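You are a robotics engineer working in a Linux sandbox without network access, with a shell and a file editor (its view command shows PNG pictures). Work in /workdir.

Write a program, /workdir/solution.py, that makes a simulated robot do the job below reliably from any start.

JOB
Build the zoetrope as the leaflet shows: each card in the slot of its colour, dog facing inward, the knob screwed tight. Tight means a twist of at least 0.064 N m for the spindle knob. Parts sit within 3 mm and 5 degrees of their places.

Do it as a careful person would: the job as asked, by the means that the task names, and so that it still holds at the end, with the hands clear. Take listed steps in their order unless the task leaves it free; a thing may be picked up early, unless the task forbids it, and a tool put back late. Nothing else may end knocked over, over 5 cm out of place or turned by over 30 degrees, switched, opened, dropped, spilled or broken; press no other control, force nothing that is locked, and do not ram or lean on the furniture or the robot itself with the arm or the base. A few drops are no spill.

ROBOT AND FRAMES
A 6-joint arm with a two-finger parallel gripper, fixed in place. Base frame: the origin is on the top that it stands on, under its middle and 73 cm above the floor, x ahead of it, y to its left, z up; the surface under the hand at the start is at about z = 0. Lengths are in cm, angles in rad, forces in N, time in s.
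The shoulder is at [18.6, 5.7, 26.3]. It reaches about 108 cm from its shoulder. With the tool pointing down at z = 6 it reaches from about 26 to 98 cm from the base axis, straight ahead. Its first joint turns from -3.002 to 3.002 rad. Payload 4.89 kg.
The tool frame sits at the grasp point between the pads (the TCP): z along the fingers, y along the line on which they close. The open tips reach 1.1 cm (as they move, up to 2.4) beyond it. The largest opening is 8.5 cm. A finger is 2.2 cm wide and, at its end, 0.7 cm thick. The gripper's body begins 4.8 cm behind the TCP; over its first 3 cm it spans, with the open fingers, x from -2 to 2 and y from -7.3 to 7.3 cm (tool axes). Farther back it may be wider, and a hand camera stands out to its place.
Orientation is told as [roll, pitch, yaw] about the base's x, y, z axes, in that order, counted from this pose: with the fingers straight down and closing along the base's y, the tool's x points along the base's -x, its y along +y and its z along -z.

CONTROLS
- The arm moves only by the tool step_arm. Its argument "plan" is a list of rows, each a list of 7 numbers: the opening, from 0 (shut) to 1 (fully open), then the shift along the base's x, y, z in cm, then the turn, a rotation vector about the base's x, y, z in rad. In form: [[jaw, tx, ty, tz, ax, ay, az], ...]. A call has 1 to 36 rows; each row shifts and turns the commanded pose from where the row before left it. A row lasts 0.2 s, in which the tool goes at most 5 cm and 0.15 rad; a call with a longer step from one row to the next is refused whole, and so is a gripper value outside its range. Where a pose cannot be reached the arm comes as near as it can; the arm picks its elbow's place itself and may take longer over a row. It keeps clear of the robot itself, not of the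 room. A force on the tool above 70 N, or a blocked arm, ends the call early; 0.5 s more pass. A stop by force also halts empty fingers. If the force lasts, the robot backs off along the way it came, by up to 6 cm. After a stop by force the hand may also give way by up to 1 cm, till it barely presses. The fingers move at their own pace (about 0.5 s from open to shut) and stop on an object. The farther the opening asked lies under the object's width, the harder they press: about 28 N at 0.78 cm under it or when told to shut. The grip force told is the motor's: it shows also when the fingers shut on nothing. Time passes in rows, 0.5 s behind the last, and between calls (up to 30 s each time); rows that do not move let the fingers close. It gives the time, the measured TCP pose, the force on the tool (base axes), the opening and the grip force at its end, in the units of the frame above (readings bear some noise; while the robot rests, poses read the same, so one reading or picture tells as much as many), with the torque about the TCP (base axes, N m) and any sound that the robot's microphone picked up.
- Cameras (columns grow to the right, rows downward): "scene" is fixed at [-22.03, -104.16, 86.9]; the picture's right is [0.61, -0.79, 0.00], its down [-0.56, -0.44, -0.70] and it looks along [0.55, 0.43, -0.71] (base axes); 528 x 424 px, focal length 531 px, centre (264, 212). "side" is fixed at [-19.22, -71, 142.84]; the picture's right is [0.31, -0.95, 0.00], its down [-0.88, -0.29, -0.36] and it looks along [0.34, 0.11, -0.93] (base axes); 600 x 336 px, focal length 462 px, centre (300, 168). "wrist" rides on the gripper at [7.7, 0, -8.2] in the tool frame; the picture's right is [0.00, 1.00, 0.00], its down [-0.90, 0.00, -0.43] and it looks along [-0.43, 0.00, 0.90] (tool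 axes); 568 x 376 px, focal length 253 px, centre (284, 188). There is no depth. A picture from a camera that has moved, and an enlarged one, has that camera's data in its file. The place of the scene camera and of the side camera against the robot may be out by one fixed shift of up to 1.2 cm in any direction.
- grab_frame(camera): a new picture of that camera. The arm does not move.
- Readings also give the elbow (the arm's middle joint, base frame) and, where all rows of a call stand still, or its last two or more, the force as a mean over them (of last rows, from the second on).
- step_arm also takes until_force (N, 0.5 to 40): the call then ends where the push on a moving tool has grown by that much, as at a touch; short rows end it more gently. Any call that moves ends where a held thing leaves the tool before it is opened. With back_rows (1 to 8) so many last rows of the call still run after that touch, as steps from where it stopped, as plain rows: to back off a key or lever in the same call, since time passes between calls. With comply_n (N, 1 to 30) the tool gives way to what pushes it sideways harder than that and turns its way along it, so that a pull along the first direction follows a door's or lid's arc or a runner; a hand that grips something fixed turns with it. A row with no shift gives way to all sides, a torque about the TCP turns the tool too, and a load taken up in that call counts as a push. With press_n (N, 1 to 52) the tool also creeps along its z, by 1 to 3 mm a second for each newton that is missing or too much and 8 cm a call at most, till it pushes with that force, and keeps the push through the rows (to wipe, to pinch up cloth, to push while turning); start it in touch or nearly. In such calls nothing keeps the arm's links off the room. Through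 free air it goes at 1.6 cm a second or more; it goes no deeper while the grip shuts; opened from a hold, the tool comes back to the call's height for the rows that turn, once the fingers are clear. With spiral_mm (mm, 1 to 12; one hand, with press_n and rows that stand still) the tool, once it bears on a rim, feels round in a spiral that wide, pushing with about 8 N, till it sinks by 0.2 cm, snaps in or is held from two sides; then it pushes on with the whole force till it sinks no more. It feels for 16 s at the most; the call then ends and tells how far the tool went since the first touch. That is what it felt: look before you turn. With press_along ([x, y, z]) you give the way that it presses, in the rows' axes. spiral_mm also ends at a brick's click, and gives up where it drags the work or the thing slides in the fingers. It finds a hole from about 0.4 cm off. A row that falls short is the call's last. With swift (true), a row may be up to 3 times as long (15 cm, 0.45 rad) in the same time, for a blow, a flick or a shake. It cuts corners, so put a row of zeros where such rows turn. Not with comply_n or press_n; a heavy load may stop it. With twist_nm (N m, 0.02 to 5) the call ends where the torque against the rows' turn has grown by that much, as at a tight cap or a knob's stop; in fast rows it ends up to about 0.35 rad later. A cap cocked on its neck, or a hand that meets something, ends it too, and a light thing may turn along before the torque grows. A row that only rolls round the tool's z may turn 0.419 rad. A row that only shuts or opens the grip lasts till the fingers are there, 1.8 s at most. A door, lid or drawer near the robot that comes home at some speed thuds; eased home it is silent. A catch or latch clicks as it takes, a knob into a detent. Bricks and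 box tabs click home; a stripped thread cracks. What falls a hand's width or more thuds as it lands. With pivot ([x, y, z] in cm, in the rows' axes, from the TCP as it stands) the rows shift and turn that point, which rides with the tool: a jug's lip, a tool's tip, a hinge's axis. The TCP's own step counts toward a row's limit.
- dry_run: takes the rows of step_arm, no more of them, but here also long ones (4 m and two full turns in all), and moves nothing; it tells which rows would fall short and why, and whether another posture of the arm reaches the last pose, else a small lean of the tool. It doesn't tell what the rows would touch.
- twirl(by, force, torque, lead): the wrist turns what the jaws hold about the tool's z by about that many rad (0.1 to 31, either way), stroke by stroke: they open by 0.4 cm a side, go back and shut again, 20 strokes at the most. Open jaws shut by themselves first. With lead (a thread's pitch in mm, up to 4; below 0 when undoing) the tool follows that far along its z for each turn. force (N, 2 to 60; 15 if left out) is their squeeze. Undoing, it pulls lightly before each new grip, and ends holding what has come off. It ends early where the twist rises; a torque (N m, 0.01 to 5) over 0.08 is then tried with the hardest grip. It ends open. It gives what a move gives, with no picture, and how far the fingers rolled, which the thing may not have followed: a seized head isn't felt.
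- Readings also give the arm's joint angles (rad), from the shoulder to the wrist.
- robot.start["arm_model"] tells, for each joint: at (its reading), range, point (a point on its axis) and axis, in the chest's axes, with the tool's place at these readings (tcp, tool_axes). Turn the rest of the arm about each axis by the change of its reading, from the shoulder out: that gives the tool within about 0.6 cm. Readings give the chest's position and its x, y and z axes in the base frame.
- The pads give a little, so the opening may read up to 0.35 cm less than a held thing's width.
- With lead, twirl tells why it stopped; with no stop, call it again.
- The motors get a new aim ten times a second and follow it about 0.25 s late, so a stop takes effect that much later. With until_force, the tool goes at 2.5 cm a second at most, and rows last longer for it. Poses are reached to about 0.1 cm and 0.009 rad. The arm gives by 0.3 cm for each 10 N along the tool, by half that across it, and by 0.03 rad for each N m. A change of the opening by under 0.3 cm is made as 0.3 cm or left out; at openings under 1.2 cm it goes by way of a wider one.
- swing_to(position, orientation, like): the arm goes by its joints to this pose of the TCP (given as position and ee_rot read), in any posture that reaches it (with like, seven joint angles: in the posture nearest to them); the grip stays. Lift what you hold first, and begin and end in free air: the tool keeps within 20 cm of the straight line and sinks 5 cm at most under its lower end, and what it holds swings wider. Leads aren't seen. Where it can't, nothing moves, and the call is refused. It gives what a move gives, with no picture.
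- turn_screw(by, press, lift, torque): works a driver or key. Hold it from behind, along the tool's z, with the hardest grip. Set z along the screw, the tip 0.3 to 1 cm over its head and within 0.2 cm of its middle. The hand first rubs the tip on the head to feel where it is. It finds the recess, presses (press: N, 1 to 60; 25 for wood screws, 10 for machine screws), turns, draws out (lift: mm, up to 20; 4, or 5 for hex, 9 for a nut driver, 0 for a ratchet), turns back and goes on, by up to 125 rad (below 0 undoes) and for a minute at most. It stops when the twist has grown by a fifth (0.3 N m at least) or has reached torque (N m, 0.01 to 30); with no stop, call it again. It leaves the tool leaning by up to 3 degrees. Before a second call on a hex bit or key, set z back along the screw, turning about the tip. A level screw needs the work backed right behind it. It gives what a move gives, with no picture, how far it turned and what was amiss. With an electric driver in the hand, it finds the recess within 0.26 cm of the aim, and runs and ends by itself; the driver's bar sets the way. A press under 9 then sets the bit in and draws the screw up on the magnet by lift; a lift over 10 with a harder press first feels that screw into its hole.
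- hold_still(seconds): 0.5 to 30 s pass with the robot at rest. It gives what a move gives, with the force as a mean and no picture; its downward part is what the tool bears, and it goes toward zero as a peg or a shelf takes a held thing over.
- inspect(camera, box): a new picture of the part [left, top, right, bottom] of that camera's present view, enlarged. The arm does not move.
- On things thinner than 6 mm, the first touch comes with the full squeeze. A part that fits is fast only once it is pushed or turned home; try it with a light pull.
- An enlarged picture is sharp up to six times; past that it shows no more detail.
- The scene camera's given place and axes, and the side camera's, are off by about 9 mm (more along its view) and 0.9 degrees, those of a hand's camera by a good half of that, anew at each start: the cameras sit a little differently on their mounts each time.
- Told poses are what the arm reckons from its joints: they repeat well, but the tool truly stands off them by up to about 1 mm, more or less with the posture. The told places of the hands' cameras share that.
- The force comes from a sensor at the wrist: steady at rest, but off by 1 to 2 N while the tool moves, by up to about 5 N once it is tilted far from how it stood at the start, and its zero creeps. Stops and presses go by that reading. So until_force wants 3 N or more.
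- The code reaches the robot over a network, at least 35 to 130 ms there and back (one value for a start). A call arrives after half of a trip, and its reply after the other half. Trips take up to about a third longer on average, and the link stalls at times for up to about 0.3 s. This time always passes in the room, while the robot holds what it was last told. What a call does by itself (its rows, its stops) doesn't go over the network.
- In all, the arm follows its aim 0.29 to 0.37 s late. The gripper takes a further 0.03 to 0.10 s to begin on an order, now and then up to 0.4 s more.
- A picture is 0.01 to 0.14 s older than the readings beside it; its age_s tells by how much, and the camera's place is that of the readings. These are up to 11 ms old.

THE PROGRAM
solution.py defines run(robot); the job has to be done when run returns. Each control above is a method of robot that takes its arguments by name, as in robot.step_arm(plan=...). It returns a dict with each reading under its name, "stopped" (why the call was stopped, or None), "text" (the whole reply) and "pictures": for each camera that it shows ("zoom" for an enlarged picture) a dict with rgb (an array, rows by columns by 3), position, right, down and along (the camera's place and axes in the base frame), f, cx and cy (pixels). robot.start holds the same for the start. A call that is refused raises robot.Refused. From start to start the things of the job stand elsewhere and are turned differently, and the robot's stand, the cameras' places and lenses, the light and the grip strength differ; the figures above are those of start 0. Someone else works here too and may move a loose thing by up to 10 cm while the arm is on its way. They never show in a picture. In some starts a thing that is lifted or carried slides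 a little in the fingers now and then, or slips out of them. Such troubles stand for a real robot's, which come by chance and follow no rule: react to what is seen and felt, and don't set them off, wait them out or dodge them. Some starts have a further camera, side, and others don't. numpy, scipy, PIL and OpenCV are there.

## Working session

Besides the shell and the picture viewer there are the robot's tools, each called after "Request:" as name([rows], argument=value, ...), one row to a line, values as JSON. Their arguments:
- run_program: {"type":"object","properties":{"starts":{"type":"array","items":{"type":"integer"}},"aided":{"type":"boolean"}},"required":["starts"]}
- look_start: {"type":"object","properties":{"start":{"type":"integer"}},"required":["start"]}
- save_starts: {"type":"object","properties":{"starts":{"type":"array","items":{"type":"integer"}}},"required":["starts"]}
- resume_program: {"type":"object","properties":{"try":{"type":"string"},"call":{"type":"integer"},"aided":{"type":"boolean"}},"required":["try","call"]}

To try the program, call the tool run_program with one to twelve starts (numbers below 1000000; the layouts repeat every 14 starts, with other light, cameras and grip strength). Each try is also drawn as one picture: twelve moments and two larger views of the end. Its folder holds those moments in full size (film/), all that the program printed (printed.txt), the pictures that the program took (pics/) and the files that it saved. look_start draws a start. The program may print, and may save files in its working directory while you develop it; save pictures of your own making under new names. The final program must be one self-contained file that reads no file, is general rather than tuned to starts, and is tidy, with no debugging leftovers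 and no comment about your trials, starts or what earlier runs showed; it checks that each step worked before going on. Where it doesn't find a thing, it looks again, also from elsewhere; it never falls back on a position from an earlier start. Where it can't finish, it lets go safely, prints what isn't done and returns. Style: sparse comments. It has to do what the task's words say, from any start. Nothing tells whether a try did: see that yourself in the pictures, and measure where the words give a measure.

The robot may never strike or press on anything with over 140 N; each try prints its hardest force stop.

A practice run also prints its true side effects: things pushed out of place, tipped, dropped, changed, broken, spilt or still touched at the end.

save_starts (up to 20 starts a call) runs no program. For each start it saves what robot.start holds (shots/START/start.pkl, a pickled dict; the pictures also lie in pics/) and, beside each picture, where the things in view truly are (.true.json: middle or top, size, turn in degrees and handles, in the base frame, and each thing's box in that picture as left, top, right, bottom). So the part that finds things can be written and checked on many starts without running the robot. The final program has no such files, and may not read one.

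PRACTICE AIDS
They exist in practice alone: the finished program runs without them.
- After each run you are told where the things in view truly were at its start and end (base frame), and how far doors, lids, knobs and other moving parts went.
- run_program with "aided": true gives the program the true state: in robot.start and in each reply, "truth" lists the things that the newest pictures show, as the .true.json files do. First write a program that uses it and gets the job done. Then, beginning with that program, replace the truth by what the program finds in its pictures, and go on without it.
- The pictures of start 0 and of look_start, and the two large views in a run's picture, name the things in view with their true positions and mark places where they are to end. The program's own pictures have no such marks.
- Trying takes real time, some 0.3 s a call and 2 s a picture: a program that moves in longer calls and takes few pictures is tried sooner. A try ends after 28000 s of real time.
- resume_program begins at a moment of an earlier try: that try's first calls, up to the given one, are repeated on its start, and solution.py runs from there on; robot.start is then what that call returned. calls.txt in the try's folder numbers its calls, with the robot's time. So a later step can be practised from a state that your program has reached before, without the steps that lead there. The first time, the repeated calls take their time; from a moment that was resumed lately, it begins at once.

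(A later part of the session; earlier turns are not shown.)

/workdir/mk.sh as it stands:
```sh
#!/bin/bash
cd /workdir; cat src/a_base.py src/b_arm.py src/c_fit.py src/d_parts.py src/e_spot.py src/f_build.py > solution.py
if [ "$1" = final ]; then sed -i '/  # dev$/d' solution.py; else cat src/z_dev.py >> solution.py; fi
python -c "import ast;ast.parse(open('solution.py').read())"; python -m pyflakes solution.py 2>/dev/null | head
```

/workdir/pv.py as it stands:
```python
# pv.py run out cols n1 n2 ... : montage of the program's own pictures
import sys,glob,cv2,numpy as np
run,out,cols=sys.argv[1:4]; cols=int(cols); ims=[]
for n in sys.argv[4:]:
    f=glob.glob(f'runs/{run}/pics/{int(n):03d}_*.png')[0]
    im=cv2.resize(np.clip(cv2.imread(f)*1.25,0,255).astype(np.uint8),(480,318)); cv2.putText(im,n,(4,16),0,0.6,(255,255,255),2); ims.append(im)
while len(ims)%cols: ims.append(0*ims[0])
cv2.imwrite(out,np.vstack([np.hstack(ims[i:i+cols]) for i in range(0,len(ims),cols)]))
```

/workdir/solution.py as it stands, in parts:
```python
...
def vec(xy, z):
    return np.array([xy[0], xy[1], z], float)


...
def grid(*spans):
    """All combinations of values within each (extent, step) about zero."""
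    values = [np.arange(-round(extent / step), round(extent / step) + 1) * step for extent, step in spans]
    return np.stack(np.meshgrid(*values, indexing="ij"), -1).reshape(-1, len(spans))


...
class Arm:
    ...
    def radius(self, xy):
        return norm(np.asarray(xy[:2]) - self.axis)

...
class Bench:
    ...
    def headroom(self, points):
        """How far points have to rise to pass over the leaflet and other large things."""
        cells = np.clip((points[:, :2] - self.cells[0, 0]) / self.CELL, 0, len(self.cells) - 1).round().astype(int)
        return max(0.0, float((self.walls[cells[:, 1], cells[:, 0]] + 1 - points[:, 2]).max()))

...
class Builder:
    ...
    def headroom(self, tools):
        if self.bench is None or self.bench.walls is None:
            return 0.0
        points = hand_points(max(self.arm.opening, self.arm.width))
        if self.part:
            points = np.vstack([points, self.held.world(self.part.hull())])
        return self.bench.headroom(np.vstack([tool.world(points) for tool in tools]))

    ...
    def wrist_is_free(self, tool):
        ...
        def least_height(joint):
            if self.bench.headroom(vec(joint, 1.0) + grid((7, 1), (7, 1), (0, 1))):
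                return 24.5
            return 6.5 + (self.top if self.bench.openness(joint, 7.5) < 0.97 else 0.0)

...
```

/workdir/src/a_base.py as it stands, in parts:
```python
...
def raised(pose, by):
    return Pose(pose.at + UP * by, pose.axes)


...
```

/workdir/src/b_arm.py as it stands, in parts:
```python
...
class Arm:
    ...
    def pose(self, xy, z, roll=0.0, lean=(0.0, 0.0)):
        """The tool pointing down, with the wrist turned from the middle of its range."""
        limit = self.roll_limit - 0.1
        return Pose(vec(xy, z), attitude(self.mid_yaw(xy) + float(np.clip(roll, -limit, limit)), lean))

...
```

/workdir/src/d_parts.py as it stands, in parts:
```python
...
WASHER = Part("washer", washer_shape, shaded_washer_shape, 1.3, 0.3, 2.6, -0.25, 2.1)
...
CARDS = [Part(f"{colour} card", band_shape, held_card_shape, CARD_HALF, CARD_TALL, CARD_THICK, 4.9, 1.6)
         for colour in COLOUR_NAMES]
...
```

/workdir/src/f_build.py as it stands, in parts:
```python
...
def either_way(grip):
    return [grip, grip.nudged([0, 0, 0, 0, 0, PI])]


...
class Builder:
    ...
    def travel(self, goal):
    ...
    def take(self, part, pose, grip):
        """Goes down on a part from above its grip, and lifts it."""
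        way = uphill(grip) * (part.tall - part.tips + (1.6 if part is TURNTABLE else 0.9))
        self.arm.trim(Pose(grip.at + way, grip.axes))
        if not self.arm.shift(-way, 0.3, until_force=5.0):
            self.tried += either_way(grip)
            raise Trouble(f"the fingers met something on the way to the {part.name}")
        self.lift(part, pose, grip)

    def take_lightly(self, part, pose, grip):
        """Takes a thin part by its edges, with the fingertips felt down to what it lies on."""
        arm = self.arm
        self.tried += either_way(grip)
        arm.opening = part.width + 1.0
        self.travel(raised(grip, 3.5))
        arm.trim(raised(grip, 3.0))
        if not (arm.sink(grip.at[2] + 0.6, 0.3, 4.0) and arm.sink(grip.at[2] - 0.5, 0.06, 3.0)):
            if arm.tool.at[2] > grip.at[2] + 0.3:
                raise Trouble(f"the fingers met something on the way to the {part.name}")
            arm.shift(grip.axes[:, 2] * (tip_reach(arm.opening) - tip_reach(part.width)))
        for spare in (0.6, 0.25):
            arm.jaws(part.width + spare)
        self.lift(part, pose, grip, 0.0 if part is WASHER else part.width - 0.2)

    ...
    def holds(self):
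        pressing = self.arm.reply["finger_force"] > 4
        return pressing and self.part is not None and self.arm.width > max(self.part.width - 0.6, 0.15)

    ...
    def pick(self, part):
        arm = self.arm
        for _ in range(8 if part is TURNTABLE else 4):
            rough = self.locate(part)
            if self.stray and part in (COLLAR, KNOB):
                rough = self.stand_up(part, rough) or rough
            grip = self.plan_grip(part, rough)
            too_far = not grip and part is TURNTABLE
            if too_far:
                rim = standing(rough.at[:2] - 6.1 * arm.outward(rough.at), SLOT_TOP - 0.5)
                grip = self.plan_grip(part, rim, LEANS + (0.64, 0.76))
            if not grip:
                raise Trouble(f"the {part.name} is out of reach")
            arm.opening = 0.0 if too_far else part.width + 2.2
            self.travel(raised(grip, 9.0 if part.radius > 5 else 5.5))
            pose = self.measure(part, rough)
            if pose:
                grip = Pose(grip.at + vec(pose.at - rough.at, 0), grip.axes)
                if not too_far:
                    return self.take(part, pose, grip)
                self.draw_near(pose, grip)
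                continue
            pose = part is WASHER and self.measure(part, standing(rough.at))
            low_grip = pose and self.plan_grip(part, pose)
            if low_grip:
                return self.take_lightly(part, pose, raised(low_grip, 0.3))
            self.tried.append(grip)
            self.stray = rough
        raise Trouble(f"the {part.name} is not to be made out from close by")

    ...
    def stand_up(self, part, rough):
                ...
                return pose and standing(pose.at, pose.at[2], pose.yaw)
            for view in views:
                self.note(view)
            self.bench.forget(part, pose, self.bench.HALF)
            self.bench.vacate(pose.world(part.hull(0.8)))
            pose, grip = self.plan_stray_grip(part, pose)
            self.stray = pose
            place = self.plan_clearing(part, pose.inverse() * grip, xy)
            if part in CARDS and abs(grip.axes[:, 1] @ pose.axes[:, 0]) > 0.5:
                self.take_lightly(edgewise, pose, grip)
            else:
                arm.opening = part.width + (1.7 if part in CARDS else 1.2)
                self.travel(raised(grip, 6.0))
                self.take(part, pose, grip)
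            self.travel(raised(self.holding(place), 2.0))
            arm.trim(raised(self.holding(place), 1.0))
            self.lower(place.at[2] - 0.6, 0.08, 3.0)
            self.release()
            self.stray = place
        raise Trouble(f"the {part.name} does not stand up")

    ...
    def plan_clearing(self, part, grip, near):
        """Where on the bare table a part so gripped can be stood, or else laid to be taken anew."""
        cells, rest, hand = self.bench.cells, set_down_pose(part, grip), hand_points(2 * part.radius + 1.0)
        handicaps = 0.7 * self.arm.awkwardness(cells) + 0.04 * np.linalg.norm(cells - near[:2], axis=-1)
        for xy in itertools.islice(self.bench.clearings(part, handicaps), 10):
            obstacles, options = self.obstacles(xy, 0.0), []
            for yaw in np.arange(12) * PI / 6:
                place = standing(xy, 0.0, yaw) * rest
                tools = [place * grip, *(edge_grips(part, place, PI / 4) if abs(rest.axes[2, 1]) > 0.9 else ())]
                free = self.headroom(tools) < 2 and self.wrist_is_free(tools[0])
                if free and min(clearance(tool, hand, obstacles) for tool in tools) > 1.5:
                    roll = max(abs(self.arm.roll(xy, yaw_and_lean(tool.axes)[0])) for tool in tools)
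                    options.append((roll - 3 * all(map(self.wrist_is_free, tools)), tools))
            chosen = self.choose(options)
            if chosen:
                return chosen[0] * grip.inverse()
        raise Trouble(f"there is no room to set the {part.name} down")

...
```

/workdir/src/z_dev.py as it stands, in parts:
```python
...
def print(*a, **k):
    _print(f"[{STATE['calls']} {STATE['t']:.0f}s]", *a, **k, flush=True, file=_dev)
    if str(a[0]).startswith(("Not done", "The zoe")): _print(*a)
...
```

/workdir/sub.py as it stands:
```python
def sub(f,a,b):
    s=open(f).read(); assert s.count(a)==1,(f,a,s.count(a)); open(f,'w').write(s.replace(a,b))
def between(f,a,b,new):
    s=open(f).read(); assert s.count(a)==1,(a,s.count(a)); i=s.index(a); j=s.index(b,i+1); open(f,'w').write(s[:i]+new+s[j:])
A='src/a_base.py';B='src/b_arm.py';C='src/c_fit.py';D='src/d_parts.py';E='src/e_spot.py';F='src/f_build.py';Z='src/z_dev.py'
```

```bash
cd /workdir; grep -c leant runs/057_*/dev.txt; P="DROPPED|NOTE|fallen|Trouble|edge grip|clearing|guarded|Traceback"; for s in 21 23; do echo "== $s"; grep -E "$P" runs/057_start$s/dev.txt | awk '/DROPPED knob/{f=1} f' | cut -c1-130 | head -16; done; echo == 24; grep -E "$P" runs/057_start24/dev.txt | cut -c1-130 | head -20;  echo == 19; grep -E "$P" runs/057_start19/dev.txt | cut -c1-130 | head -20
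```

```text
runs/057_start19/dev.txt:7
runs/057_start21/dev.txt:0
runs/057_start23/dev.txt:0
runs/057_start24/dev.txt:0
== 21
[179 252s] DROPPED knob from [ 32.62 -14.21   0.  ] at [ 43.51 -21.44  11.01]
[179 252s] Trouble with knob: it slipped out of the fingers
[264 372s] Trouble with knob: the knob is nowhere to be seen
[322 452s] Trouble with knob: the knob is nowhere to be seen
[380 531s] Trouble with knob: the knob is nowhere to be seen
[438 611s] Trouble with knob: the knob is nowhere to be seen
[496 691s] Trouble with knob: the knob is nowhere to be seen
[554 772s] Trouble with knob: the knob is nowhere to be seen
[612 852s] Trouble with knob: the knob is nowhere to be seen
== 23
[201 268s] DROPPED knob from [ 37.35 -24.83   0.05] at [ 28.8  -36.39  10.94]
[201 268s] Trouble with knob: it slipped out of the fingers
[222 290s]    fallen (array([ 37.47, -32.45,   1.19]), array([ 0.,  0., -1.]))
[223 290s]    edge grip [ 37.07 -33.13   2.67] [ 0.3   0.52 -0.8 ] [ 0.    0.8  -0.28]
[223 290s] Trouble with knob: there is no room to set the knob down
[256 337s]    fallen None
[276 360s]    fallen (array([ 37.45, -32.45,   1.17]), array([ 0.,  0., -1.]))
[277 360s]    edge grip [ 37.05 -33.14   2.67] [ 0.3   0.52 -0.8 ] [ 0.    0.8  -0.31]
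[277 360s] Trouble with knob: there is no room to set the knob down
[310 406s]    fallen None
[330 430s]    fallen (array([ 37.44, -32.46,   1.25]), array([ 0.,  0., -1.]))
[331 430s]    edge grip [ 37.04 -33.15   2.67] [ 0.3   0.52 -0.8 ] [ 0.    0.8  -0.23]
[331 430s] Trouble with knob: there is no room to set the knob down
[364 476s]    fallen None
[384 502s]    fallen (array([ 37.47, -32.41,   1.17]), array([ 0.,  0., -1.]))
[385 502s]    edge grip [ 37.07 -33.1    2.67] [ 0.3   0.52 -0.8 ] [ 0.    0.8  -0.31]
== 24
[83 92s]    fallen (array([ 23.17, -26.98,   0.96]), array([0., 0., 1.]))
[100 119s] DROPPED collar from [ 23.14 -27.     0.06] at [ 23.2  -26.97  10.97]
[100 119s] Trouble with collar: it slipped out of the fingers
[106 127s]    NOTE after collar | bearing collar [19.3, -23.3, 0.9] 0
[121 142s]    fallen (array([ 19.23, -23.21,   0.88]), array([0., 0., 1.]))
[141 166s] Trouble with collar: it slipped out of the fingers
[147 172s]    NOTE after collar | bearing collar [15.6, -25.3, 1.1] 90
[162 188s]    fallen (array([ 15.55, -25.26,   1.11]), array([0.  , 1.  , 0.02]))
[182 188s] Trouble with collar: it lies where it cannot be taken
[214 237s]    fallen None
[234 264s]    fallen (array([ 15.6 , -25.26,   1.02]), array([-0.  ,  1.  ,  0.01]))
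[254 264s] Trouble with collar: it lies where it cannot be taken
[286 314s]    fallen None
[306 339s]    fallen (array([ 15.56, -25.25,   1.11]), array([0.  , 1.  , 0.01]))
[326 339s] Trouble with collar: it lies where it cannot be taken
[358 389s]    fallen (array([ 15.54, -25.29,   1.11]), array([ 0.  ,  1.  , -0.01]))
[378 389s] Trouble with collar: it lies where it cannot be taken
[410 438s]    fallen None
[430 466s]    fallen (array([ 15.58, -25.28,   1.07]), array([0., 1., 0.]))
[450 466s] Trouble with collar: it lies where it cannot be taken
== 19
[82 92s] DROPPED collar from [ 31.   -62.64   0.  ] at [ 30.97 -62.61  10.94]
[82 92s] Trouble with collar: it slipped out of the fingers
[88 98s]    NOTE after collar | bearing collar [24.7, -57.3, 1.1] 90
[103 113s]    fallen None
[123 138s]    fallen (array([ 24.64, -57.33,   1.19]), array([ 0.  ,  1.  , -0.06]))
[124 138s]    edge grip [ 25.34 -56.53   2.76] [-0.27 -0.31 -0.91] [-0.    1.62  1.88]
[128 138s]    clearing [ 14.97 -72.33   1.2 ] [-0.  1.  0.] (-2.617993877991494, array([0.32, 0.19]))
[160 193s]    fallen (array([ 14.09, -72.87,   1.07]), array([ 0.  ,  1.  , -0.02]))
[161 193s]    edge grip [ 12.84 -73.59   2.62] [ 0.6   0.34 -0.72] [0.   1.51 2.38]
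[162 193s]    clearing [ 23.19 -63.78   0.  ] [0. 0. 1.] (-2.0943951023931953, array([0.39, 0.68]))
[195 248s]    fallen (array([ 23.18, -63.85,   0.92]), array([0., 0., 1.]))
[222 291s]    NOTE after collar | bearing collar [23.1, -63.9, 0.9] 180
[238 316s] DROPPED knob from [ 31.73 -53.51   0.  ] at [ 25.74 -53.81  10.95]
[238 316s] Trouble with knob: it slipped out of the fingers
[245 326s]    NOTE after knob | spindle knob [25.9, -52.4, 1.4] 71
[260 341s]    fallen (array([ 25.94, -52.43,   1.29]), array([0.  , 0.97, 0.22]))
[261 341s]    edge grip [ 26.62 -51.25   2.71] [-0.26 -0.46 -0.85] [-0.    1.08  2.84]
[262 341s]    clearing [ 12.39 -42.78   0.  ] [-0. -0.  1.] (-2.6179938779914944, array([-0.68, -0.39]))
[277 366s] DROPPED knob from [ 25.36 -53.45   1.02] at [ 26.62 -51.26  11.51]
[277 366s] Trouble with knob: it slipped out of the fingers
```

```bash
cd /workdir; grep -B3 -m1 leant runs/057_start19/dev.txt | cut -c1-170; cat > /tmp/ed.py <<'E'
from sub import *
sub(F,'''            if self.bench.headroom(vec(joint, 1.0) + grid((7, 1), (7, 1), (0, 1))):
''','''            if self.arm.radius(joint) > 50 and self.bench.headroom(vec(joint, 1.0) + grid((7, 1), (7, 1), (0, 1))):
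''')
E
PYTHONPATH=.:$PYTHONPATH python /tmp/ed.py; python pv.py 2>/dev/null; RAW=1 python lv.py 057_start21 /tmp/a.png 3 185 190 195 200 205 210; ./mk.sh; cat src/x_drop2.py >> solution.py; echo 'DROPS = {"washer": 0, "card": 1, "knob": 1}' >> solution.py; cat src/x_drop2.py | sed -n 8,22p
```

```text
[262 341s]    clearing [ 12.39 -42.78   0.  ] [-0. -0.  1.] (-2.6179938779914944, array([-0.68, -0.39]))
[264 347s]  > take knob [ 25.36 -53.45   1.02] [ 26.62 -51.25   2.71]
[274 361s]    lifted 2.95 33.6
[275 364s]    ! ['the forearm leant on something, up to 31 N', 'stopped in row 7: the arm was blocked (forearm on something outside); '] [26.66, -51.28, 11.54] F [0.5, 3.
    if _dropped.get(part, 0) >= DROPS.get(part.name.split()[-1], 0) or (part in CARDS and _rng.uniform() > 0.5): 
        _dropped[part] = 9
        return
    _dropped[part] = _dropped.get(part, 0) + 1
    arm = self.arm
    way = self.foot.at[:2] - pose.at[:2]
    d = way / norm(way) * _rng.choice([0, _rng.uniform(0, 1) * max(norm(way) - 9, 1)], p=[0.3, 0.7])
    goal = Pose(arm.tool.at + vec(d, 0), turn(UP * _rng.uniform(-0.3, 0.3) * (norm(d) > 0)) @ arm.tool.axes)
    arm.move(goal, 2.5)
    w = arm.width
    arm.opening = w + 0.5
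    arm.follow([Pose(arm.aim.at + vec(d / max(norm(d), 1) * k * 0.8, 0), arm.aim.axes) for k in range(1, 4)])
    arm.jaws(0.0)
    print("DROPPED", part.name, "from", pose.at, "at", arm.tool.at)
    raise Trouble("it slipped out of the fingers")
```

View /tmp/a.png

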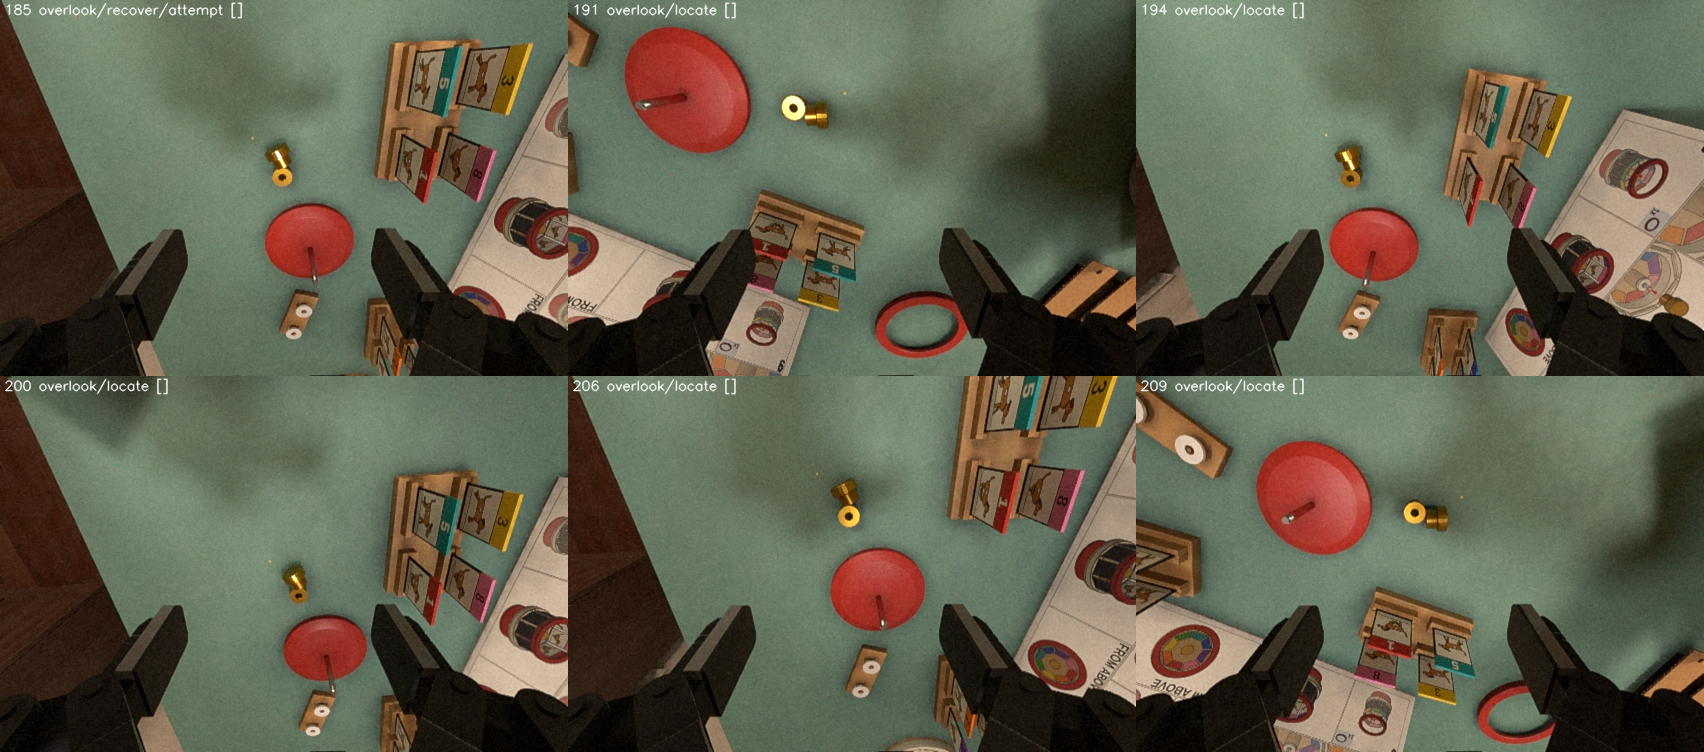

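Request:
run_program(starts=[25,26,27,28], aided=true)

```text
start 25: the program ran to its end; ended at 1426 s after 941 calls; force stops 0; side effects: none; picture: runs/058_start25/film.png
truly, at the start (base frame, cm): zoetrope foot middle [16.3, -49.6, 4.1], turned 99.0 degrees; picture card middle [37.2, -47.6, 5.5], turned -94.0 degrees; picture card middle [36.4, -69.8, 5.5], turned -97.0 degrees; picture card middle [42.7, -39.9, 5.5], turned -94.0 degrees; picture card middle [40.5, -78.4, 5.5], turned -97.0 degrees; picture card middle [37.7, -39.6, 5.5], turned -94.0 degrees; picture card middle [41.4, -70.4, 5.5], turned -97.0 degrees; picture card middle [35.5, -77.8, 5.5], turned -97.0 degrees; picture card middle [42.2, -47.9, 5.5], turned -94.0 degrees; slotted turntable middle [20.8, -98.5, 1.4], turned -175.0 degrees; rim ring middle [51.6, -21.9, 0.7], turned -132.0 degrees; bearing collar middle [23.2, -64.0, 0.9], turned -110.0 degrees; nylon washer middle [10.5, -72.1, 2.3], turned 85.0 degrees; nylon washer middle [10.0, -77.7, 2.3], turned 85.0 degrees; spindle knob middle [27.5, -37.4, 1.2], turned -151.0 degrees; peg block middle [10.2, -74.9, 1.3], turned -95.0 degrees
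truly, at the end (base frame, cm): zoetrope foot middle [16.3, -49.5, 4.1], turned 95.0 degrees; picture card middle [22.7, -52.1, 8.6], turned -112.0 degrees; picture card middle [19.0, -55.8, 8.5], turned -157.0 degrees; picture card middle [13.8, -55.9, 8.5], turned 158.0 degrees; picture card middle [10.0, -52.3, 8.6], turned 113.0 degrees; picture card middle [28.2, -43.6, 0.2], turned -63.0 degrees; picture card middle [41.4, -70.4, 5.5], turned -97.0 degrees; picture card middle [35.5, -77.8, 5.5], turned -97.0 degrees; picture card middle [42.2, -47.9, 5.5], turned -94.0 degrees; slotted turntable middle [16.3, -49.5, 5.5], turned -112.0 degrees; rim ring middle [51.6, -21.9, 0.7], turned -132.0 degrees; bearing collar middle [16.3, -49.5, 2.9], turned -120.0 degrees; nylon washer middle [16.2, -49.6, 4.0], turned 96.0 degrees; nylon washer middle [16.3, -49.5, 7.1], turned 106.0 degrees; spindle knob middle [16.3, -49.5, 8.5], turned -30.0 degrees; card rack middle [40.0, -43.8, 1.5], turned -94.0 degrees
Not done: the teal card, the blue card, the purple card, the pink card, the ring

start 26: the program ran to its end; ended at 3430 s after 2092 calls; force stops 0; side effects: none; picture: runs/058_start26/film.png
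truly, at the start (base frame, cm): zoetrope foot middle [50.8, -31.4, 4.1], turned -49.0 degrees; picture card middle [44.1, -14.5, 5.5], turned -14.0 degrees; picture card middle [67.8, -25.0, 5.5], turned -50.0 degrees; picture card middle [37.6, -7.7, 5.5], turned -14.0 degrees; picture card middle [76.8, -27.8, 5.5], turned -50.0 degrees; picture card middle [36.3, -12.5, 5.5], turned -14.0 degrees; picture card middle [71.7, -21.7, 5.5], turned -50.0 degrees; picture card middle [73.0, -31.1, 5.5], turned -50.0 degrees; picture card middle [45.3, -9.7, 5.5], turned -14.0 degrees; slotted turntable middle [94.5, -46.1, 1.4], turned 64.0 degrees; rim ring middle [25.9, 7.9, 0.7], turned -79.0 degrees; bearing collar middle [34.9, -26.9, 0.9], turned -1.0 degrees; nylon washer middle [65.4, -38.7, 2.3], turned 127.0 degrees; nylon washer middle [68.8, -43.1, 2.3], turned 127.0 degrees; spindle knob middle [50.9, -5.3, 1.2], turned 123.0 degrees
truly, at the end (base frame, cm): zoetrope foot middle [50.8, -31.4, 4.1], turned -53.0 degrees; picture card middle [45.8, -26.8, 8.6], turned 48.0 degrees; picture card middle [50.6, -24.6, 8.6], turned 3.0 degrees; picture card middle [55.4, -26.3, 8.6], turned -42.0 degrees; picture card middle [57.7, -31.0, 8.6], turned -87.0 degrees; picture card middle [55.9, -35.9, 8.6], turned -132.0 degrees; picture card middle [51.2, -38.2, 8.6], turned -177.0 degrees; picture card middle [46.3, -36.4, 8.6], turned 138.0 degrees; picture card middle [44.1, -31.7, 8.6], turned 93.0 degrees; slotted turntable middle [50.9, -31.4, 5.5], turned 48.0 degrees; rim ring middle [50.9, -31.4, 12.3], turned -175.0 degrees; bearing collar middle [50.8, -31.4, 2.9], turned 16.0 degrees; nylon washer middle [50.8, -31.3, 3.9], turned 120.0 degrees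; nylon washer middle [50.9, -31.4, 7.0], turned 121.0 degrees; spindle knob middle [50.8, -31.4, 8.5], turned 134.0 degrees; peg block middle [67.1, -40.9, 1.3], turned -53.0 degrees
The zoetrope is built.

start 27: the program ran to its end; ended at 1149 s after 881 calls; force stops 0; side effects: none; picture: runs/058_start27/film.png
truly, at the start (base frame, cm): zoetrope foot middle [64.4, -28.7, 4.1], turned -179.0 degrees; picture card middle [59.7, -10.0, 5.5], turned -50.0 degrees; picture card middle [80.8, -33.6, 5.5], turned -51.0 degrees; picture card middle [58.4, -0.6, 5.5], turned -50.0 degrees; picture card middle [89.7, -36.7, 5.5], turned -51.0 degrees; picture card middle [54.6, -3.8, 5.5], turned -50.0 degrees; picture card middle [84.7, -30.5, 5.5], turned -51.0 degrees; picture card middle [85.8, -39.8, 5.5], turned -51.0 degrees; picture card middle [63.5, -6.8, 5.5], turned -50.0 degrees; slotted turntable middle [96.4, -51.4, 1.4], turned -137.0 degrees; rim ring middle [44.0, 10.4, 0.7], turned -41.0 degrees; bearing collar middle [57.5, -18.8, 0.9], turned -140.0 degrees; nylon washer middle [71.3, -44.1, 2.3], turned 105.0 degrees; nylon washer middle [72.7, -49.5, 2.3], turned 105.0 degrees; spindle knob middle [74.1, -17.4, 1.2], turned 41.0 degrees; card rack middle [59.1, -5.3, 1.5], turned -50.0 degrees
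truly, at the end (base frame, cm): zoetrope foot middle [64.4, -28.7, 4.1], turned -179.0 degrees; picture card middle [57.8, -9.2, 5.5], turned -52.0 degrees; picture card middle [80.8, -33.6, 5.5], turned -51.0 degrees; picture card middle [56.9, 0.1, 5.5], turned -52.0 degrees; picture card middle [89.7, -36.7, 5.5], turned -51.0 degrees; picture card middle [52.9, -3.0, 5.5], turned -52.0 degrees; picture card middle [84.7, -30.5, 5.5], turned -51.0 degrees; picture card middle [85.8, -39.8, 5.5], turned -51.0 degrees; picture card middle [61.5, -6.2, 5.5], turned -52.0 degrees; slotted turntable middle [64.4, -28.7, 5.5], turned -113.0 degrees; rim ring middle [44.0, 10.4, 0.7], turned -41.0 degrees; nylon washer middle [64.4, -28.7, 7.1], turned 146.0 degrees; spindle knob middle [54.7, -37.1, 1.2], turned -153.0 degrees; peg block middle [72.0, -46.8, 1.3], turned -75.0 degrees; card rack middle [85.3, -35.1, 1.5], turned -51.0 degrees; card rack middle [57.3, -4.5, 1.5], turned -52.0 degrees
Not done: the knob, the red card, the orange card, the yellow card, the green card, the teal card, the blue card, the purple card, the pink card, the ring

start 28: the program ran to its end; ended at 658 s after 538 calls; force stops 0; side effects: none; picture: runs/058_start28/film.png
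truly, at the start (base frame, cm): zoetrope foot middle [30.5, -55.3, 4.1], turned 112.0 degrees; picture card middle [34.9, -38.5, 5.5], turned -89.0 degrees; picture card middle [39.6, -68.7, 5.5], turned -90.0 degrees; picture card middle [39.7, -30.4, 5.5], turned -89.0 degrees; picture card middle [44.6, -76.7, 5.5], turned -90.0 degrees; picture card middle [34.7, -30.5, 5.5], turned -89.0 degrees; picture card middle [44.6, -68.7, 5.5], turned -90.0 degrees; picture card middle [39.6, -76.7, 5.5], turned -90.0 degrees; picture card middle [39.9, -38.4, 5.5], turned -89.0 degrees; slotted turntable middle [37.5, -93.0, 1.4], turned 8.0 degrees; rim ring middle [33.5, -13.5, 0.7], turned 114.0 degrees; bearing collar middle [17.6, -33.8, 0.9], turned -31.0 degrees; nylon washer middle [24.6, -74.5, 2.3], turned 55.0 degrees; nylon washer middle [21.4, -79.1, 2.3], turned 55.0 degrees; spindle knob middle [42.9, -60.7, 1.2], turned -108.0 degrees; leaflet middle [58.1, -58.7, 13.3], turned -91.0 degrees
truly, at the end (base frame, cm): zoetrope foot middle [29.8, -54.2, 4.1], turned 110.0 degrees; picture card middle [34.9, -38.5, 5.5], turned -89.0 degrees; picture card middle [39.6, -68.7, 5.5], turned -91.0 degrees; picture card middle [39.7, -30.4, 5.5], turned -89.0 degrees; picture card middle [44.6, -76.7, 5.5], turned -90.0 degrees; picture card middle [34.7, -30.5, 5.5], turned -89.0 degrees; picture card middle [44.6, -68.7, 5.5], turned -90.0 degrees; picture card middle [39.6, -76.7, 5.5], turned -90.0 degrees; picture card middle [39.9, -38.4, 5.5], turned -89.0 degrees; slotted turntable middle [29.8, -54.1, 5.5], turned 0.0 degrees; rim ring middle [33.5, -13.5, 0.7], turned 114.0 degrees; nylon washer middle [29.9, -54.1, 7.1], turned 69.0 degrees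; spindle knob middle [36.6, -64.1, 1.2], turned 6.0 degrees; card rack middle [42.1, -72.7, 1.5], turned -90.0 degrees; leaflet middle [58.1, -58.7, 13.3], turned -91.0 degrees; peg block middle [23.0, -76.8, 1.3], turned -125.0 degrees
Not done: the knob, the red card, the orange card, the yellow card, the green card, the teal card, the blue card, the purple card, the pink card, the ring
```

```bash
cd /workdir; grep -c leant runs/058_*/dev.txt; P="DROPPED|NOTE|fallen|Trouble|edge grip|clearing|guarded|Traceback"; for s in 27 28; do echo "== $s"; grep -E "$P" runs/058_start$s/dev.txt | awk '/DROPPED knob/{f=1} f' | cut -c1-130 | head -14; done; echo == 25; grep -E "$P" runs/058_start25/dev.txt | awk '/DROPPED teal/{f=1} f'| cut -c1-130 | head -12; grep -c DROPPED runs/058_start26/dev.txt
```

```text
runs/058_start25/dev.txt:0
runs/058_start26/dev.txt:0
runs/058_start27/dev.txt:0
runs/058_start28/dev.txt:0
== 27
[334 333s] DROPPED knob from [ 74.18 -17.41   0.  ] at [ 74.18 -17.41  15.65]
[334 333s] Trouble with the knob: it slipped out of the fingers
[340 340s]    NOTE after knob | spindle knob [68.9, -9.5, 1.4] 69
[361 365s]    fallen (array([68.98, -9.52,  1.3 ]), array([0.  , 0.97, 0.24]))
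[362 365s]    edge grip [ 68.48 -10.76   2.71] [ 0.19  0.48 -0.86] [0.   1.05 2.84]
[363 365s]    clearing [ 55.48 -18.     0.  ] [ 0. -0.  1.] (-0.5235987755982989, array([ 0.68, -0.39]))
[370 383s] Trouble with the knob: the fingers met something on the way to the knob
[403 423s]    fallen (array([68.99, -9.51,  1.32]), array([0.  , 0.97, 0.25]))
[404 423s]    edge grip [68.87 -9.81  2.78] [-0.09 -0.24 -0.97] [-0.    1.33  1.87]
[407 423s]    clearing [ 52.48 -33.     1.5 ] [0. 1. 0.] (-4.245150006510839e-17, array([0., 0.]))
[410 431s] Trouble with the knob: the arm did not get to [68.9 -9.8  5.3] (out of reach)
[443 477s]    fallen (array([69.01, -9.51,  1.3 ]), array([0.  , 0.97, 0.25]))
[444 477s]    edge grip [ 68.71 -10.26   2.79] [ 0.04  0.11 -0.99] [-0.    1.24  2.35]
[445 477s]    clearing [ 57.28 -19.2    1.5 ] [-0.  1.  0.] (3.141592653589793, array([ 0.37, -0.  ]))
== 28
== 25
[717 1030s] DROPPED teal card from [ 37.73 -39.57   1.66] at [ 25.88 -45.    24.15]
[717 1030s] Trouble with the teal card: it slipped out of the fingers
[723 1040s]    NOTE after teal card | picture card [26.0, -44.8, 0.2] 90
[732 1054s]    fallen (array([ 25.99, -44.78,   0.16]), array([-0., -1.,  0.]))
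[733 1054s]    edge grip [ 26.63 -44.5    2.11] [-0. -0. -1.] [-0.   -1.95  3.2 ]
[734 1054s]    clearing [ 25.44 -62.97   0.15] [-0. -1. -0.] (-2.0943951023931957, array([-0., -0.]))
[746 1085s] Trouble with the teal card: it slipped out of the fingers
[752 1092s]    NOTE after teal card | picture card [22.7, -52.1, 8.6] 1
[752 1092s]    NOTE after teal card | picture card [19.0, -55.8, 8.5] 1
[752 1092s]    NOTE after teal card | picture card [13.8, -55.9, 8.5] 1
[752 1092s]    NOTE after teal card | picture card [10.0, -52.3, 8.6] 1
[752 1092s]    NOTE after teal card | picture card [27.8, -44.0, 0.2] 90
5
```

```bash
cd /workdir; P="DROPPED|fallen|Trouble|edge grip|clearing|guarded|Traceback|!"; echo == 28; grep -E "$P|located knob" runs/058_start28/dev.txt | cut -c1-150 | tail -22; echo == 25; grep -E "$P" runs/058_start25/dev.txt | awk '/DROPPED teal/{f=1} f'| cut -c1-150 | sed -n 6,24p; echo == 27; grep -E "$P" runs/058_start27/dev.txt | awk '/^\[445/{f=1} f'| cut -c1-150 | head -24
```

```text
== 28
[368 426s]    ! ['stopped in row 4: the force on the tool changed by as much as was aske'] [35.87, -64.64, 5.24] F [-1.1, 5.5, 10.1] w 4.73
[368 426s] Trouble with the knob: the fingers met something on the way to the knob
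[389 458s]    located knob [ 36.61 -64.1    0.  ] 0
[401 472s]    fallen (array([ 36.62, -64.18,   1.29]), array([ 0.,  0., -1.]))
[402 472s]    edge grip [ 36.23 -64.87   2.67] [ 0.3   0.52 -0.8 ] [ 0.    0.8  -0.19]
[402 472s] Trouble with the knob: there is no room to set the knob down
[422 503s]    located knob [ 36.65 -64.12   0.  ] 0
[434 516s]    fallen (array([ 36.61, -64.18,   1.35]), array([ 0.,  0., -1.]))
[435 516s]    edge grip [ 36.22 -64.87   2.67] [ 0.3   0.52 -0.8 ] [ 0.    0.8  -0.12]
[435 516s] Trouble with the knob: there is no room to set the knob down
[455 547s]    located knob [ 36.64 -64.12   0.  ] 0
[467 561s]    fallen (array([ 36.62, -64.21,   1.33]), array([ 0.,  0., -1.]))
[468 561s]    edge grip [ 36.22 -64.9    2.67] [ 0.3   0.52 -0.8 ] [ 0.    0.8  -0.14]
[468 561s] Trouble with the knob: there is no room to set the knob down
[488 592s]    located knob [ 36.65 -64.07   0.  ] 0
[500 606s]    fallen (array([ 36.63, -64.21,   1.32]), array([ 0.,  0., -1.]))
[501 606s]    edge grip [ 36.24 -64.9    2.67] [ 0.3   0.52 -0.8 ] [ 0.    0.8  -0.16]
[501 606s] Trouble with the knob: there is no room to set the knob down
[521 637s]    located knob [ 36.67 -64.11   0.  ] 0
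[533 651s]    fallen (array([ 36.63, -64.21,   1.31]), array([ 0.,  0., -1.]))
[534 651s]    edge grip [ 36.23 -64.9    2.67] [ 0.3   0.52 -0.8 ] [ 0.    0.8  -0.16]
[534 651s] Trouble with the knob: there is no room to set the knob down
== 25
[740 1076s]    ! ['stopped in row 16: the force on the tool changed by as much as was ask'] [26.63, -44.46, 1.87] F [-0.2, -0.3, 2.3] w 6.04
[746 1085s] Trouble with the teal card: it slipped out of the fingers
[748 1087s]    ! ['heard: thud'] [26.7, -44.52, 18.6] F [0.3, 0.0, 0.6] w 6.27
[761 1105s]    fallen (array([ 27.74, -44.02,   0.12]), array([ 0., -1.,  0.]))
[762 1105s]    edge grip [ 27.11 -44.33   2.11] [-0. -0. -1.] [ 0.   -1.99  4.6 ]
[763 1105s]    clearing [ 23.49 -62.45   0.15] [-0. -1.  0.] (-1.5707963267948966, array([-0., -0.]))
[768 1127s]    ! ['stopped in row 19: the force on the tool changed by as much as was ask'] [27.13, -44.34, 1.86] F [0.6, 0.6, 2.2] w 6.04
[774 1140s] Trouble with the teal card: it slipped out of the fingers
[776 1143s]    ! ['heard: thud'] [27.1, -44.27, 18.72] F [-0.7, -0.1, 1.2] w 6.27
[789 1160s]    fallen (array([ 27.78, -43.97,   0.14]), array([0., 1., 0.]))
[790 1160s]    edge grip [ 28.41 -43.67   2.11] [-0. -0. -1.] [0.   1.97 3.2 ]
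[791 1160s]    clearing [ 25.44 -62.97   0.15] [0. 1. 0.] (-2.0943951023931966, array([-0.,  0.]))
[801 1188s]    ! ['stopped in row 18: the force on the tool changed by as much as was ask'] [28.42, -43.72, 1.88] F [0.4, -0.1, 1.4] w 6.04
[807 1196s] Trouble with the teal card: it slipped out of the fingers
[809 1199s]    ! ['heard: thud'] [28.42, -43.66, 18.63] F [-0.4, 0.4, 0.2] w 6.27
[822 1216s]    fallen (array([ 27.81, -43.95,   0.16]), array([-0., -1.,  0.]))
[823 1216s]    edge grip [ 29.78 -43.01   2.11] [-0. -0. -1.] [-0.   -1.95  1.72]
[824 1216s]    clearing [ 25.44 -62.97   0.15] [ 0. -1.  0.] (-2.0943951023931953, array([0., 0.]))
[834 1244s]    ! ['stopped in row 19: the force on the tool changed by as much as was ask'] [29.77, -43.07, 1.89] F [-0.1, 0.2, 1.1] w 6.04
== 27
[445 477s]    clearing [ 57.28 -19.2    1.5 ] [-0.  1.  0.] (3.141592653589793, array([ 0.37, -0.  ]))
[448 489s] Trouble with the knob: the arm did not get to [ 68.7 -10.3   5.3] (out of reach)
[450 492s]    ! ['out of reach, approached as far as the arm can: row 1 (row 1: the arm '] [68.84, -10.47, 6.92] F [-0.1, 0.6, 1.0] w 5.51
[481 530s]    fallen (array([68.99, -9.53,  1.34]), array([0.  , 0.97, 0.25]))
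[482 530s]    edge grip [ 68.69 -10.28   2.82] [ 0.05  0.11 -0.99] [0.   1.24 2.35]
[484 530s]    clearing [ 53.68 -25.64   1.5 ] [0. 1. 0.] (2.094395102393195, array([ 0.19, -0.32]))
[487 543s] Trouble with the knob: the arm did not get to [ 68.7 -10.3   5.3] (out of reach)
[489 546s]    ! ['out of reach, approached as far as the arm can: row 1 (row 1: the arm '] [68.98, -10.53, 6.91] F [-0.8, 0.6, 0.7] w 5.51
[520 583s]    fallen (array([68.99, -9.5 ,  1.3 ]), array([0.  , 0.97, 0.24]))
[521 583s]    edge grip [ 68.69 -10.26   2.79] [ 0.05  0.12 -0.99] [-0.    1.24  2.35]
[523 583s]    clearing [ 53.68 -25.64   1.5 ] [-0.  1.  0.] (-1.0471975511965983, array([ 0.19, -0.32]))
[526 591s] Trouble with the knob: the arm did not get to [ 68.7 -10.3   5.3] (out of reach)
[559 636s]    fallen (array([68.98, -9.52,  1.28]), array([0.  , 0.97, 0.24]))
[560 636s]    edge grip [ 68.67 -10.28   2.77] [ 0.05  0.11 -0.99] [0.   1.24 2.35]
[561 636s]    clearing [ 56.68 -18.     1.5 ] [0. 1. 0.] (3.141592653589793, array([ 0.37, -0.  ]))
[570 656s]    ! ['stopped in row 3: the force on the tool changed by as much as was aske'] [68.67, -10.25, 5.36] F [1.3, 0.2, 1.6] w 4.11
[570 656s] Trouble with the knob: the fingers met something on the way to the knob
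[603 696s]    fallen (array([68.98, -9.53,  1.3 ]), array([0.  , 0.97, 0.25]))
[604 696s]    edge grip [69.01 -9.46  2.7 ] [-0.2  -0.51 -0.84] [0.   1.38 1.47]
[605 696s]    clearing [ 51.88 -33.6    1.5 ] [-0.  1.  0.] (-1.310831914394833e-16, array([-0.33, -0.  ]))
[623 734s]    ! ['stopped in row 17: the force on the tool changed by as much as was ask'] [50.47, -33.59, 2.82] F [-0.9, 1.3, 0.0] w 2.96
[638 753s]    fallen (array([ 50.46, -33.49,   1.5 ]), array([ 0.  ,  1.  , -0.03]))
[639 753s]    edge grip [ 49.75 -33.46   2.81] [ 0.03 -0.   -1.  ] [-0.    1.33  1.87]
[640 753s]    clearing [ 57.72 -37.8    1.5 ] [0. 1. 0.] (0.523598775598299, array([-0.,  0.]))
```

```bash
cd /workdir; sed -n '740,748p' runs/058_start25/calls.txt; cat > solution.py <<'E'
def run(robot):
    s = robot.start
    print(s["position"], s["width"], s["finger_force"])
    for o in (4.8, 4.8, 4.5):
        r = robot.step_arm(plan=[[o / 8.52, 0, 0, 0, 0, 0, 0]] * 3)
        print(o, r["position"], r["width"], r["finger_force"], r["stopped"])
    for o in (6.0, 5.6, 5.25, 4.8):
        r = robot.step_arm(plan=[[o / 8.52, 0, 0, 0, 0, 0, 0]] * 3)
        print(o, r["width"], r["finger_force"], r["text"][-60:].replace("\n", " "))
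E
grep -h "lifted [45]" runs/0[3-5]*/dev.txt | awk '{print $4, $5}' | sort -k2 -n | tr '\n' ';' | cut -c1-900
```

```text
740 1075.7 s step_arm
741 1076.6 s step_arm
742 1078.2 s step_arm
743 1079.5 s step_arm
744 1080.8 s step_arm
745 1082.3 s step_arm
746 1084.6 s step_arm
747 1085.9 s step_arm
748 1087.4 s step_arm
4.99 ;4.99 ;4.99 ;4.99 ;5.0 15.8;5.0 16.2;5.0 16.3;5.0 16.3;5.0 16.4;5.0 16.4;5.0 16.4;5.0 16.5;5.0 16.5;5.0 16.5;5.0 16.5;5.0 16.6;5.0 16.6;5.0 16.6;5.0 16.7;5.0 16.7;5.0 16.7;5.0 16.7;5.0 16.8;4.99 16.9;5.04 16.9;5.0 17.0;5.0 17.0;5.0 17.0;5.0 17.0;5.0 17.0;5.0 17.0;4.99 17.1;5.0 17.1;5.0 17.1;4.99 17.2;4.99 17.2;5.0 17.2;5.0 17.2;4.99 17.3;5.0 17.3;5.0 17.3;4.99 17.4;4.99 17.4;4.99 17.4;5.0 17.4;5.0 17.4;5.0 17.4;5.0 17.4;5.0 17.4;4.99 17.5;4.99 17.5;4.99 17.5;4.99 17.5;4.99 17.5;5.0 17.5;5.01 17.5;4.99 17.6;4.99 17.6;4.99 17.6;5.0 17.6;5.0 17.6;4.99 17.7;4.99 17.7;4.99 17.7;4.99 17.7;5.0 17.7;5.0 17.7;5.0 17.7;5.01 17.7;5.03 17.7;4.99 17.8;4.99 17.8;5.0 17.8;4.99 17.9;4.99 17.9;5.0 17.9;5.01 17.9;4.99 18.0;4.99 18.0;4.99 18.0;4.99 18.0;4.99 18.0;4.99 18.0;5.0 18.0;5.0 18.0;5.0 18.0;4.99 18.1;4.99 18.1;4.99 18.1;4.99 18.1;5.01 18.1;4.99 18.2;4.99 18.2;4.99 18.2;4.99 18.2;5.01 18.2;4.9
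```

Request:
resume_program(try="058_start25", call=746)

```text
start 25: the program ran to its end; ended at 1094 s after 7 calls; force stops 0; side effects: none; picture: runs/059_start25/film.png
truly, at the start (base frame, cm): zoetrope foot middle [16.3, -49.6, 4.1], turned 99.0 degrees; picture card middle [37.2, -47.6, 5.5], turned -94.0 degrees; picture card middle [36.4, -69.8, 5.5], turned -97.0 degrees; picture card middle [42.7, -39.9, 5.5], turned -94.0 degrees; picture card middle [40.5, -78.4, 5.5], turned -97.0 degrees; picture card middle [37.7, -39.6, 5.5], turned -94.0 degrees; picture card middle [41.4, -70.4, 5.5], turned -97.0 degrees; picture card middle [35.5, -77.8, 5.5], turned -97.0 degrees; picture card middle [42.2, -47.9, 5.5], turned -94.0 degrees; slotted turntable middle [20.8, -98.5, 1.4], turned -175.0 degrees; rim ring middle [51.6, -21.9, 0.7], turned -132.0 degrees; bearing collar middle [23.2, -64.0, 0.9], turned -110.0 degrees; nylon washer middle [10.5, -72.1, 2.3], turned 85.0 degrees; nylon washer middle [10.0, -77.7, 2.3], turned 85.0 degrees; spindle knob middle [27.5, -37.4, 1.2], turned -151.0 degrees; peg block middle [10.2, -74.9, 1.3], turned -95.0 degrees
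truly, at the end (base frame, cm): zoetrope foot middle [16.3, -49.5, 4.1], turned 95.0 degrees; picture card middle [22.7, -52.1, 8.6], turned -112.0 degrees; picture card middle [19.0, -55.8, 8.5], turned -157.0 degrees; picture card middle [13.8, -55.9, 8.5], turned 158.0 degrees; picture card middle [10.0, -52.3, 8.6], turned 113.0 degrees; picture card middle [28.8, -43.8, 0.2], turned -69.0 degrees; picture card middle [41.4, -70.4, 5.5], turned -97.0 degrees; picture card middle [35.5, -77.8, 5.5], turned -97.0 degrees; picture card middle [42.2, -47.9, 5.5], turned -94.0 degrees; slotted turntable middle [16.3, -49.5, 5.5], turned -112.0 degrees; rim ring middle [51.6, -21.9, 0.7], turned -132.0 degrees; bearing collar middle [16.3, -49.5, 2.9], turned -120.0 degrees; nylon washer middle [16.2, -49.6, 4.0], turned 96.0 degrees; nylon washer middle [16.3, -49.5, 7.1], turned 106.0 degrees; spindle knob middle [16.3, -49.5, 8.5], turned -30.0 degrees; card rack middle [40.0, -43.8, 1.5], turned -94.0 degrees
[26.7, -44.5, 18.64] 5.0 2.7
4.8 [26.7, -44.5, 18.61] 5.0 3.2 None
4.8 [26.7, -44.51, 18.61] 5.0 3.5 None
4.5 [26.7, -44.51, 18.61] 5.0 20.1 None
6.0 6.0 0.1 .0, 0.0, 0.0], [0.0, 1.0, 0.0], [0.0, 0.0, 1.0]] heard: thud
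5.6 5.59 0.1 st axes: [[1.0, 0.0, 0.0], [0.0, 1.0, 0.0], [0.0, 0.0, 1.0]]
5.25 5.2 0.1 st axes: [[1.0, 0.0, 0.0], [0.0, 1.0, 0.0], [0.0, 0.0, 1.0]]
4.8 4.79 0.1 st axes: [[1.0, 0.0, 0.0], [0.0, 1.0, 0.0], [0.0, 0.0, 1.0]]
```

```bash
cd /workdir; cat > /tmp/ed.py <<'E'
from sub import *
sub(F,'''["finger_force"] > 4''','''["finger_force"] > 0.8''')
sub(F,'''handicaps), 10):''','''handicaps), 30):''')
sub(F,'''            if part in CARDS and abs(grip.axes[:, 1] @ pose.axes[:, 0]) > 0.5:
                self.take_lightly(edgewise, pose, grip)
            else:
                arm.opening = part.width + (1.7 if part in CARDS else 1.2)
                self.travel(raised(grip, 6.0))
''','''            self.tried += either_way(grip)
            if part in CARDS and abs(grip.axes[:, 1] @ pose.axes[:, 0]) > 0.5:
                self.take_lightly(edgewise, pose, grip)
            else:
                arm.opening, height = (2.0, 6.0) if part in CARDS else (part.width + 1.2, 2.5)
                self.travel(raised(grip, height))
''')
sub(F,'''        self.tried += either_way(grip)
        arm.opening = part.width + 1.0
''','''        arm.opening = part.width + 1.0
''')
sub(F,'''            if low_grip:
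                return''','''            if low_grip:
                self.tried += either_way(raised(low_grip, 0.3))
                return''')
sub(F,'''0.0 if part is WASHER else part.width - 0.2)''','''0.0 if part is WASHER else part.width - 0.25)''')
E
PYTHONPATH=.:$PYTHONPATH python /tmp/ed.py; grep -n "tried" src/f_build.py; ./mk.sh; cat src/x_drop2.py >> solution.py; echo 'DROPS = {"washer": 0, "card": 1, "knob": 1}' >> solution.py; grep -h "lifted [45]" runs/0[3-5]*/dev.txt | awk '{print $5}' | sort -n | awk '{a[NR]=$1} END{print a[5],a[int(NR/2)],a[NR],NR}'
```

```text
66:        self.top, self.brought, self.stray, self.tried = 9.7, set(), None, []
131:        """The cheapest of (cost, poses) that the arm can run through; grips that were tried in vain come last."""
132:        def tried(pose):
133:            return any(norm(pose.at - old.at) < 0.5 and pose.axes[:, 1] @ old.axes[:, 1] > 0.9 for old in self.tried)
135:        for _, poses in sorted(options, key=lambda option: (tried(option[1][0]), option[0]))[:most]:
359:            self.tried += either_way(grip)
422:                self.tried += either_way(raised(low_grip, 0.3))
424:            self.tried.append(grip)
510:            self.tried += either_way(grip)
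782:        for tried, (x, y) in enumerate(PROBES[:10]):
784:            self.measure_hold(knocked=tried > 0)
839:        self.stray, self.tried = None, []
15.8 17.6 21.1 115
```

```bash
cd /workdir; sed -i 's/part.width - 0.25)/part.width - 0.2)/' src/f_build.py; grep -n "part.width - 0.2" src/f_build.py; ./mk.sh; cat src/x_drop2.py >> solution.py; echo 'DROPS = {"washer": 0, "card": 1, "knob": 1}' >> solution.py
```

```text
375:        self.lift(part, pose, grip, 0.0 if part is WASHER else part.width - 0.2)
```

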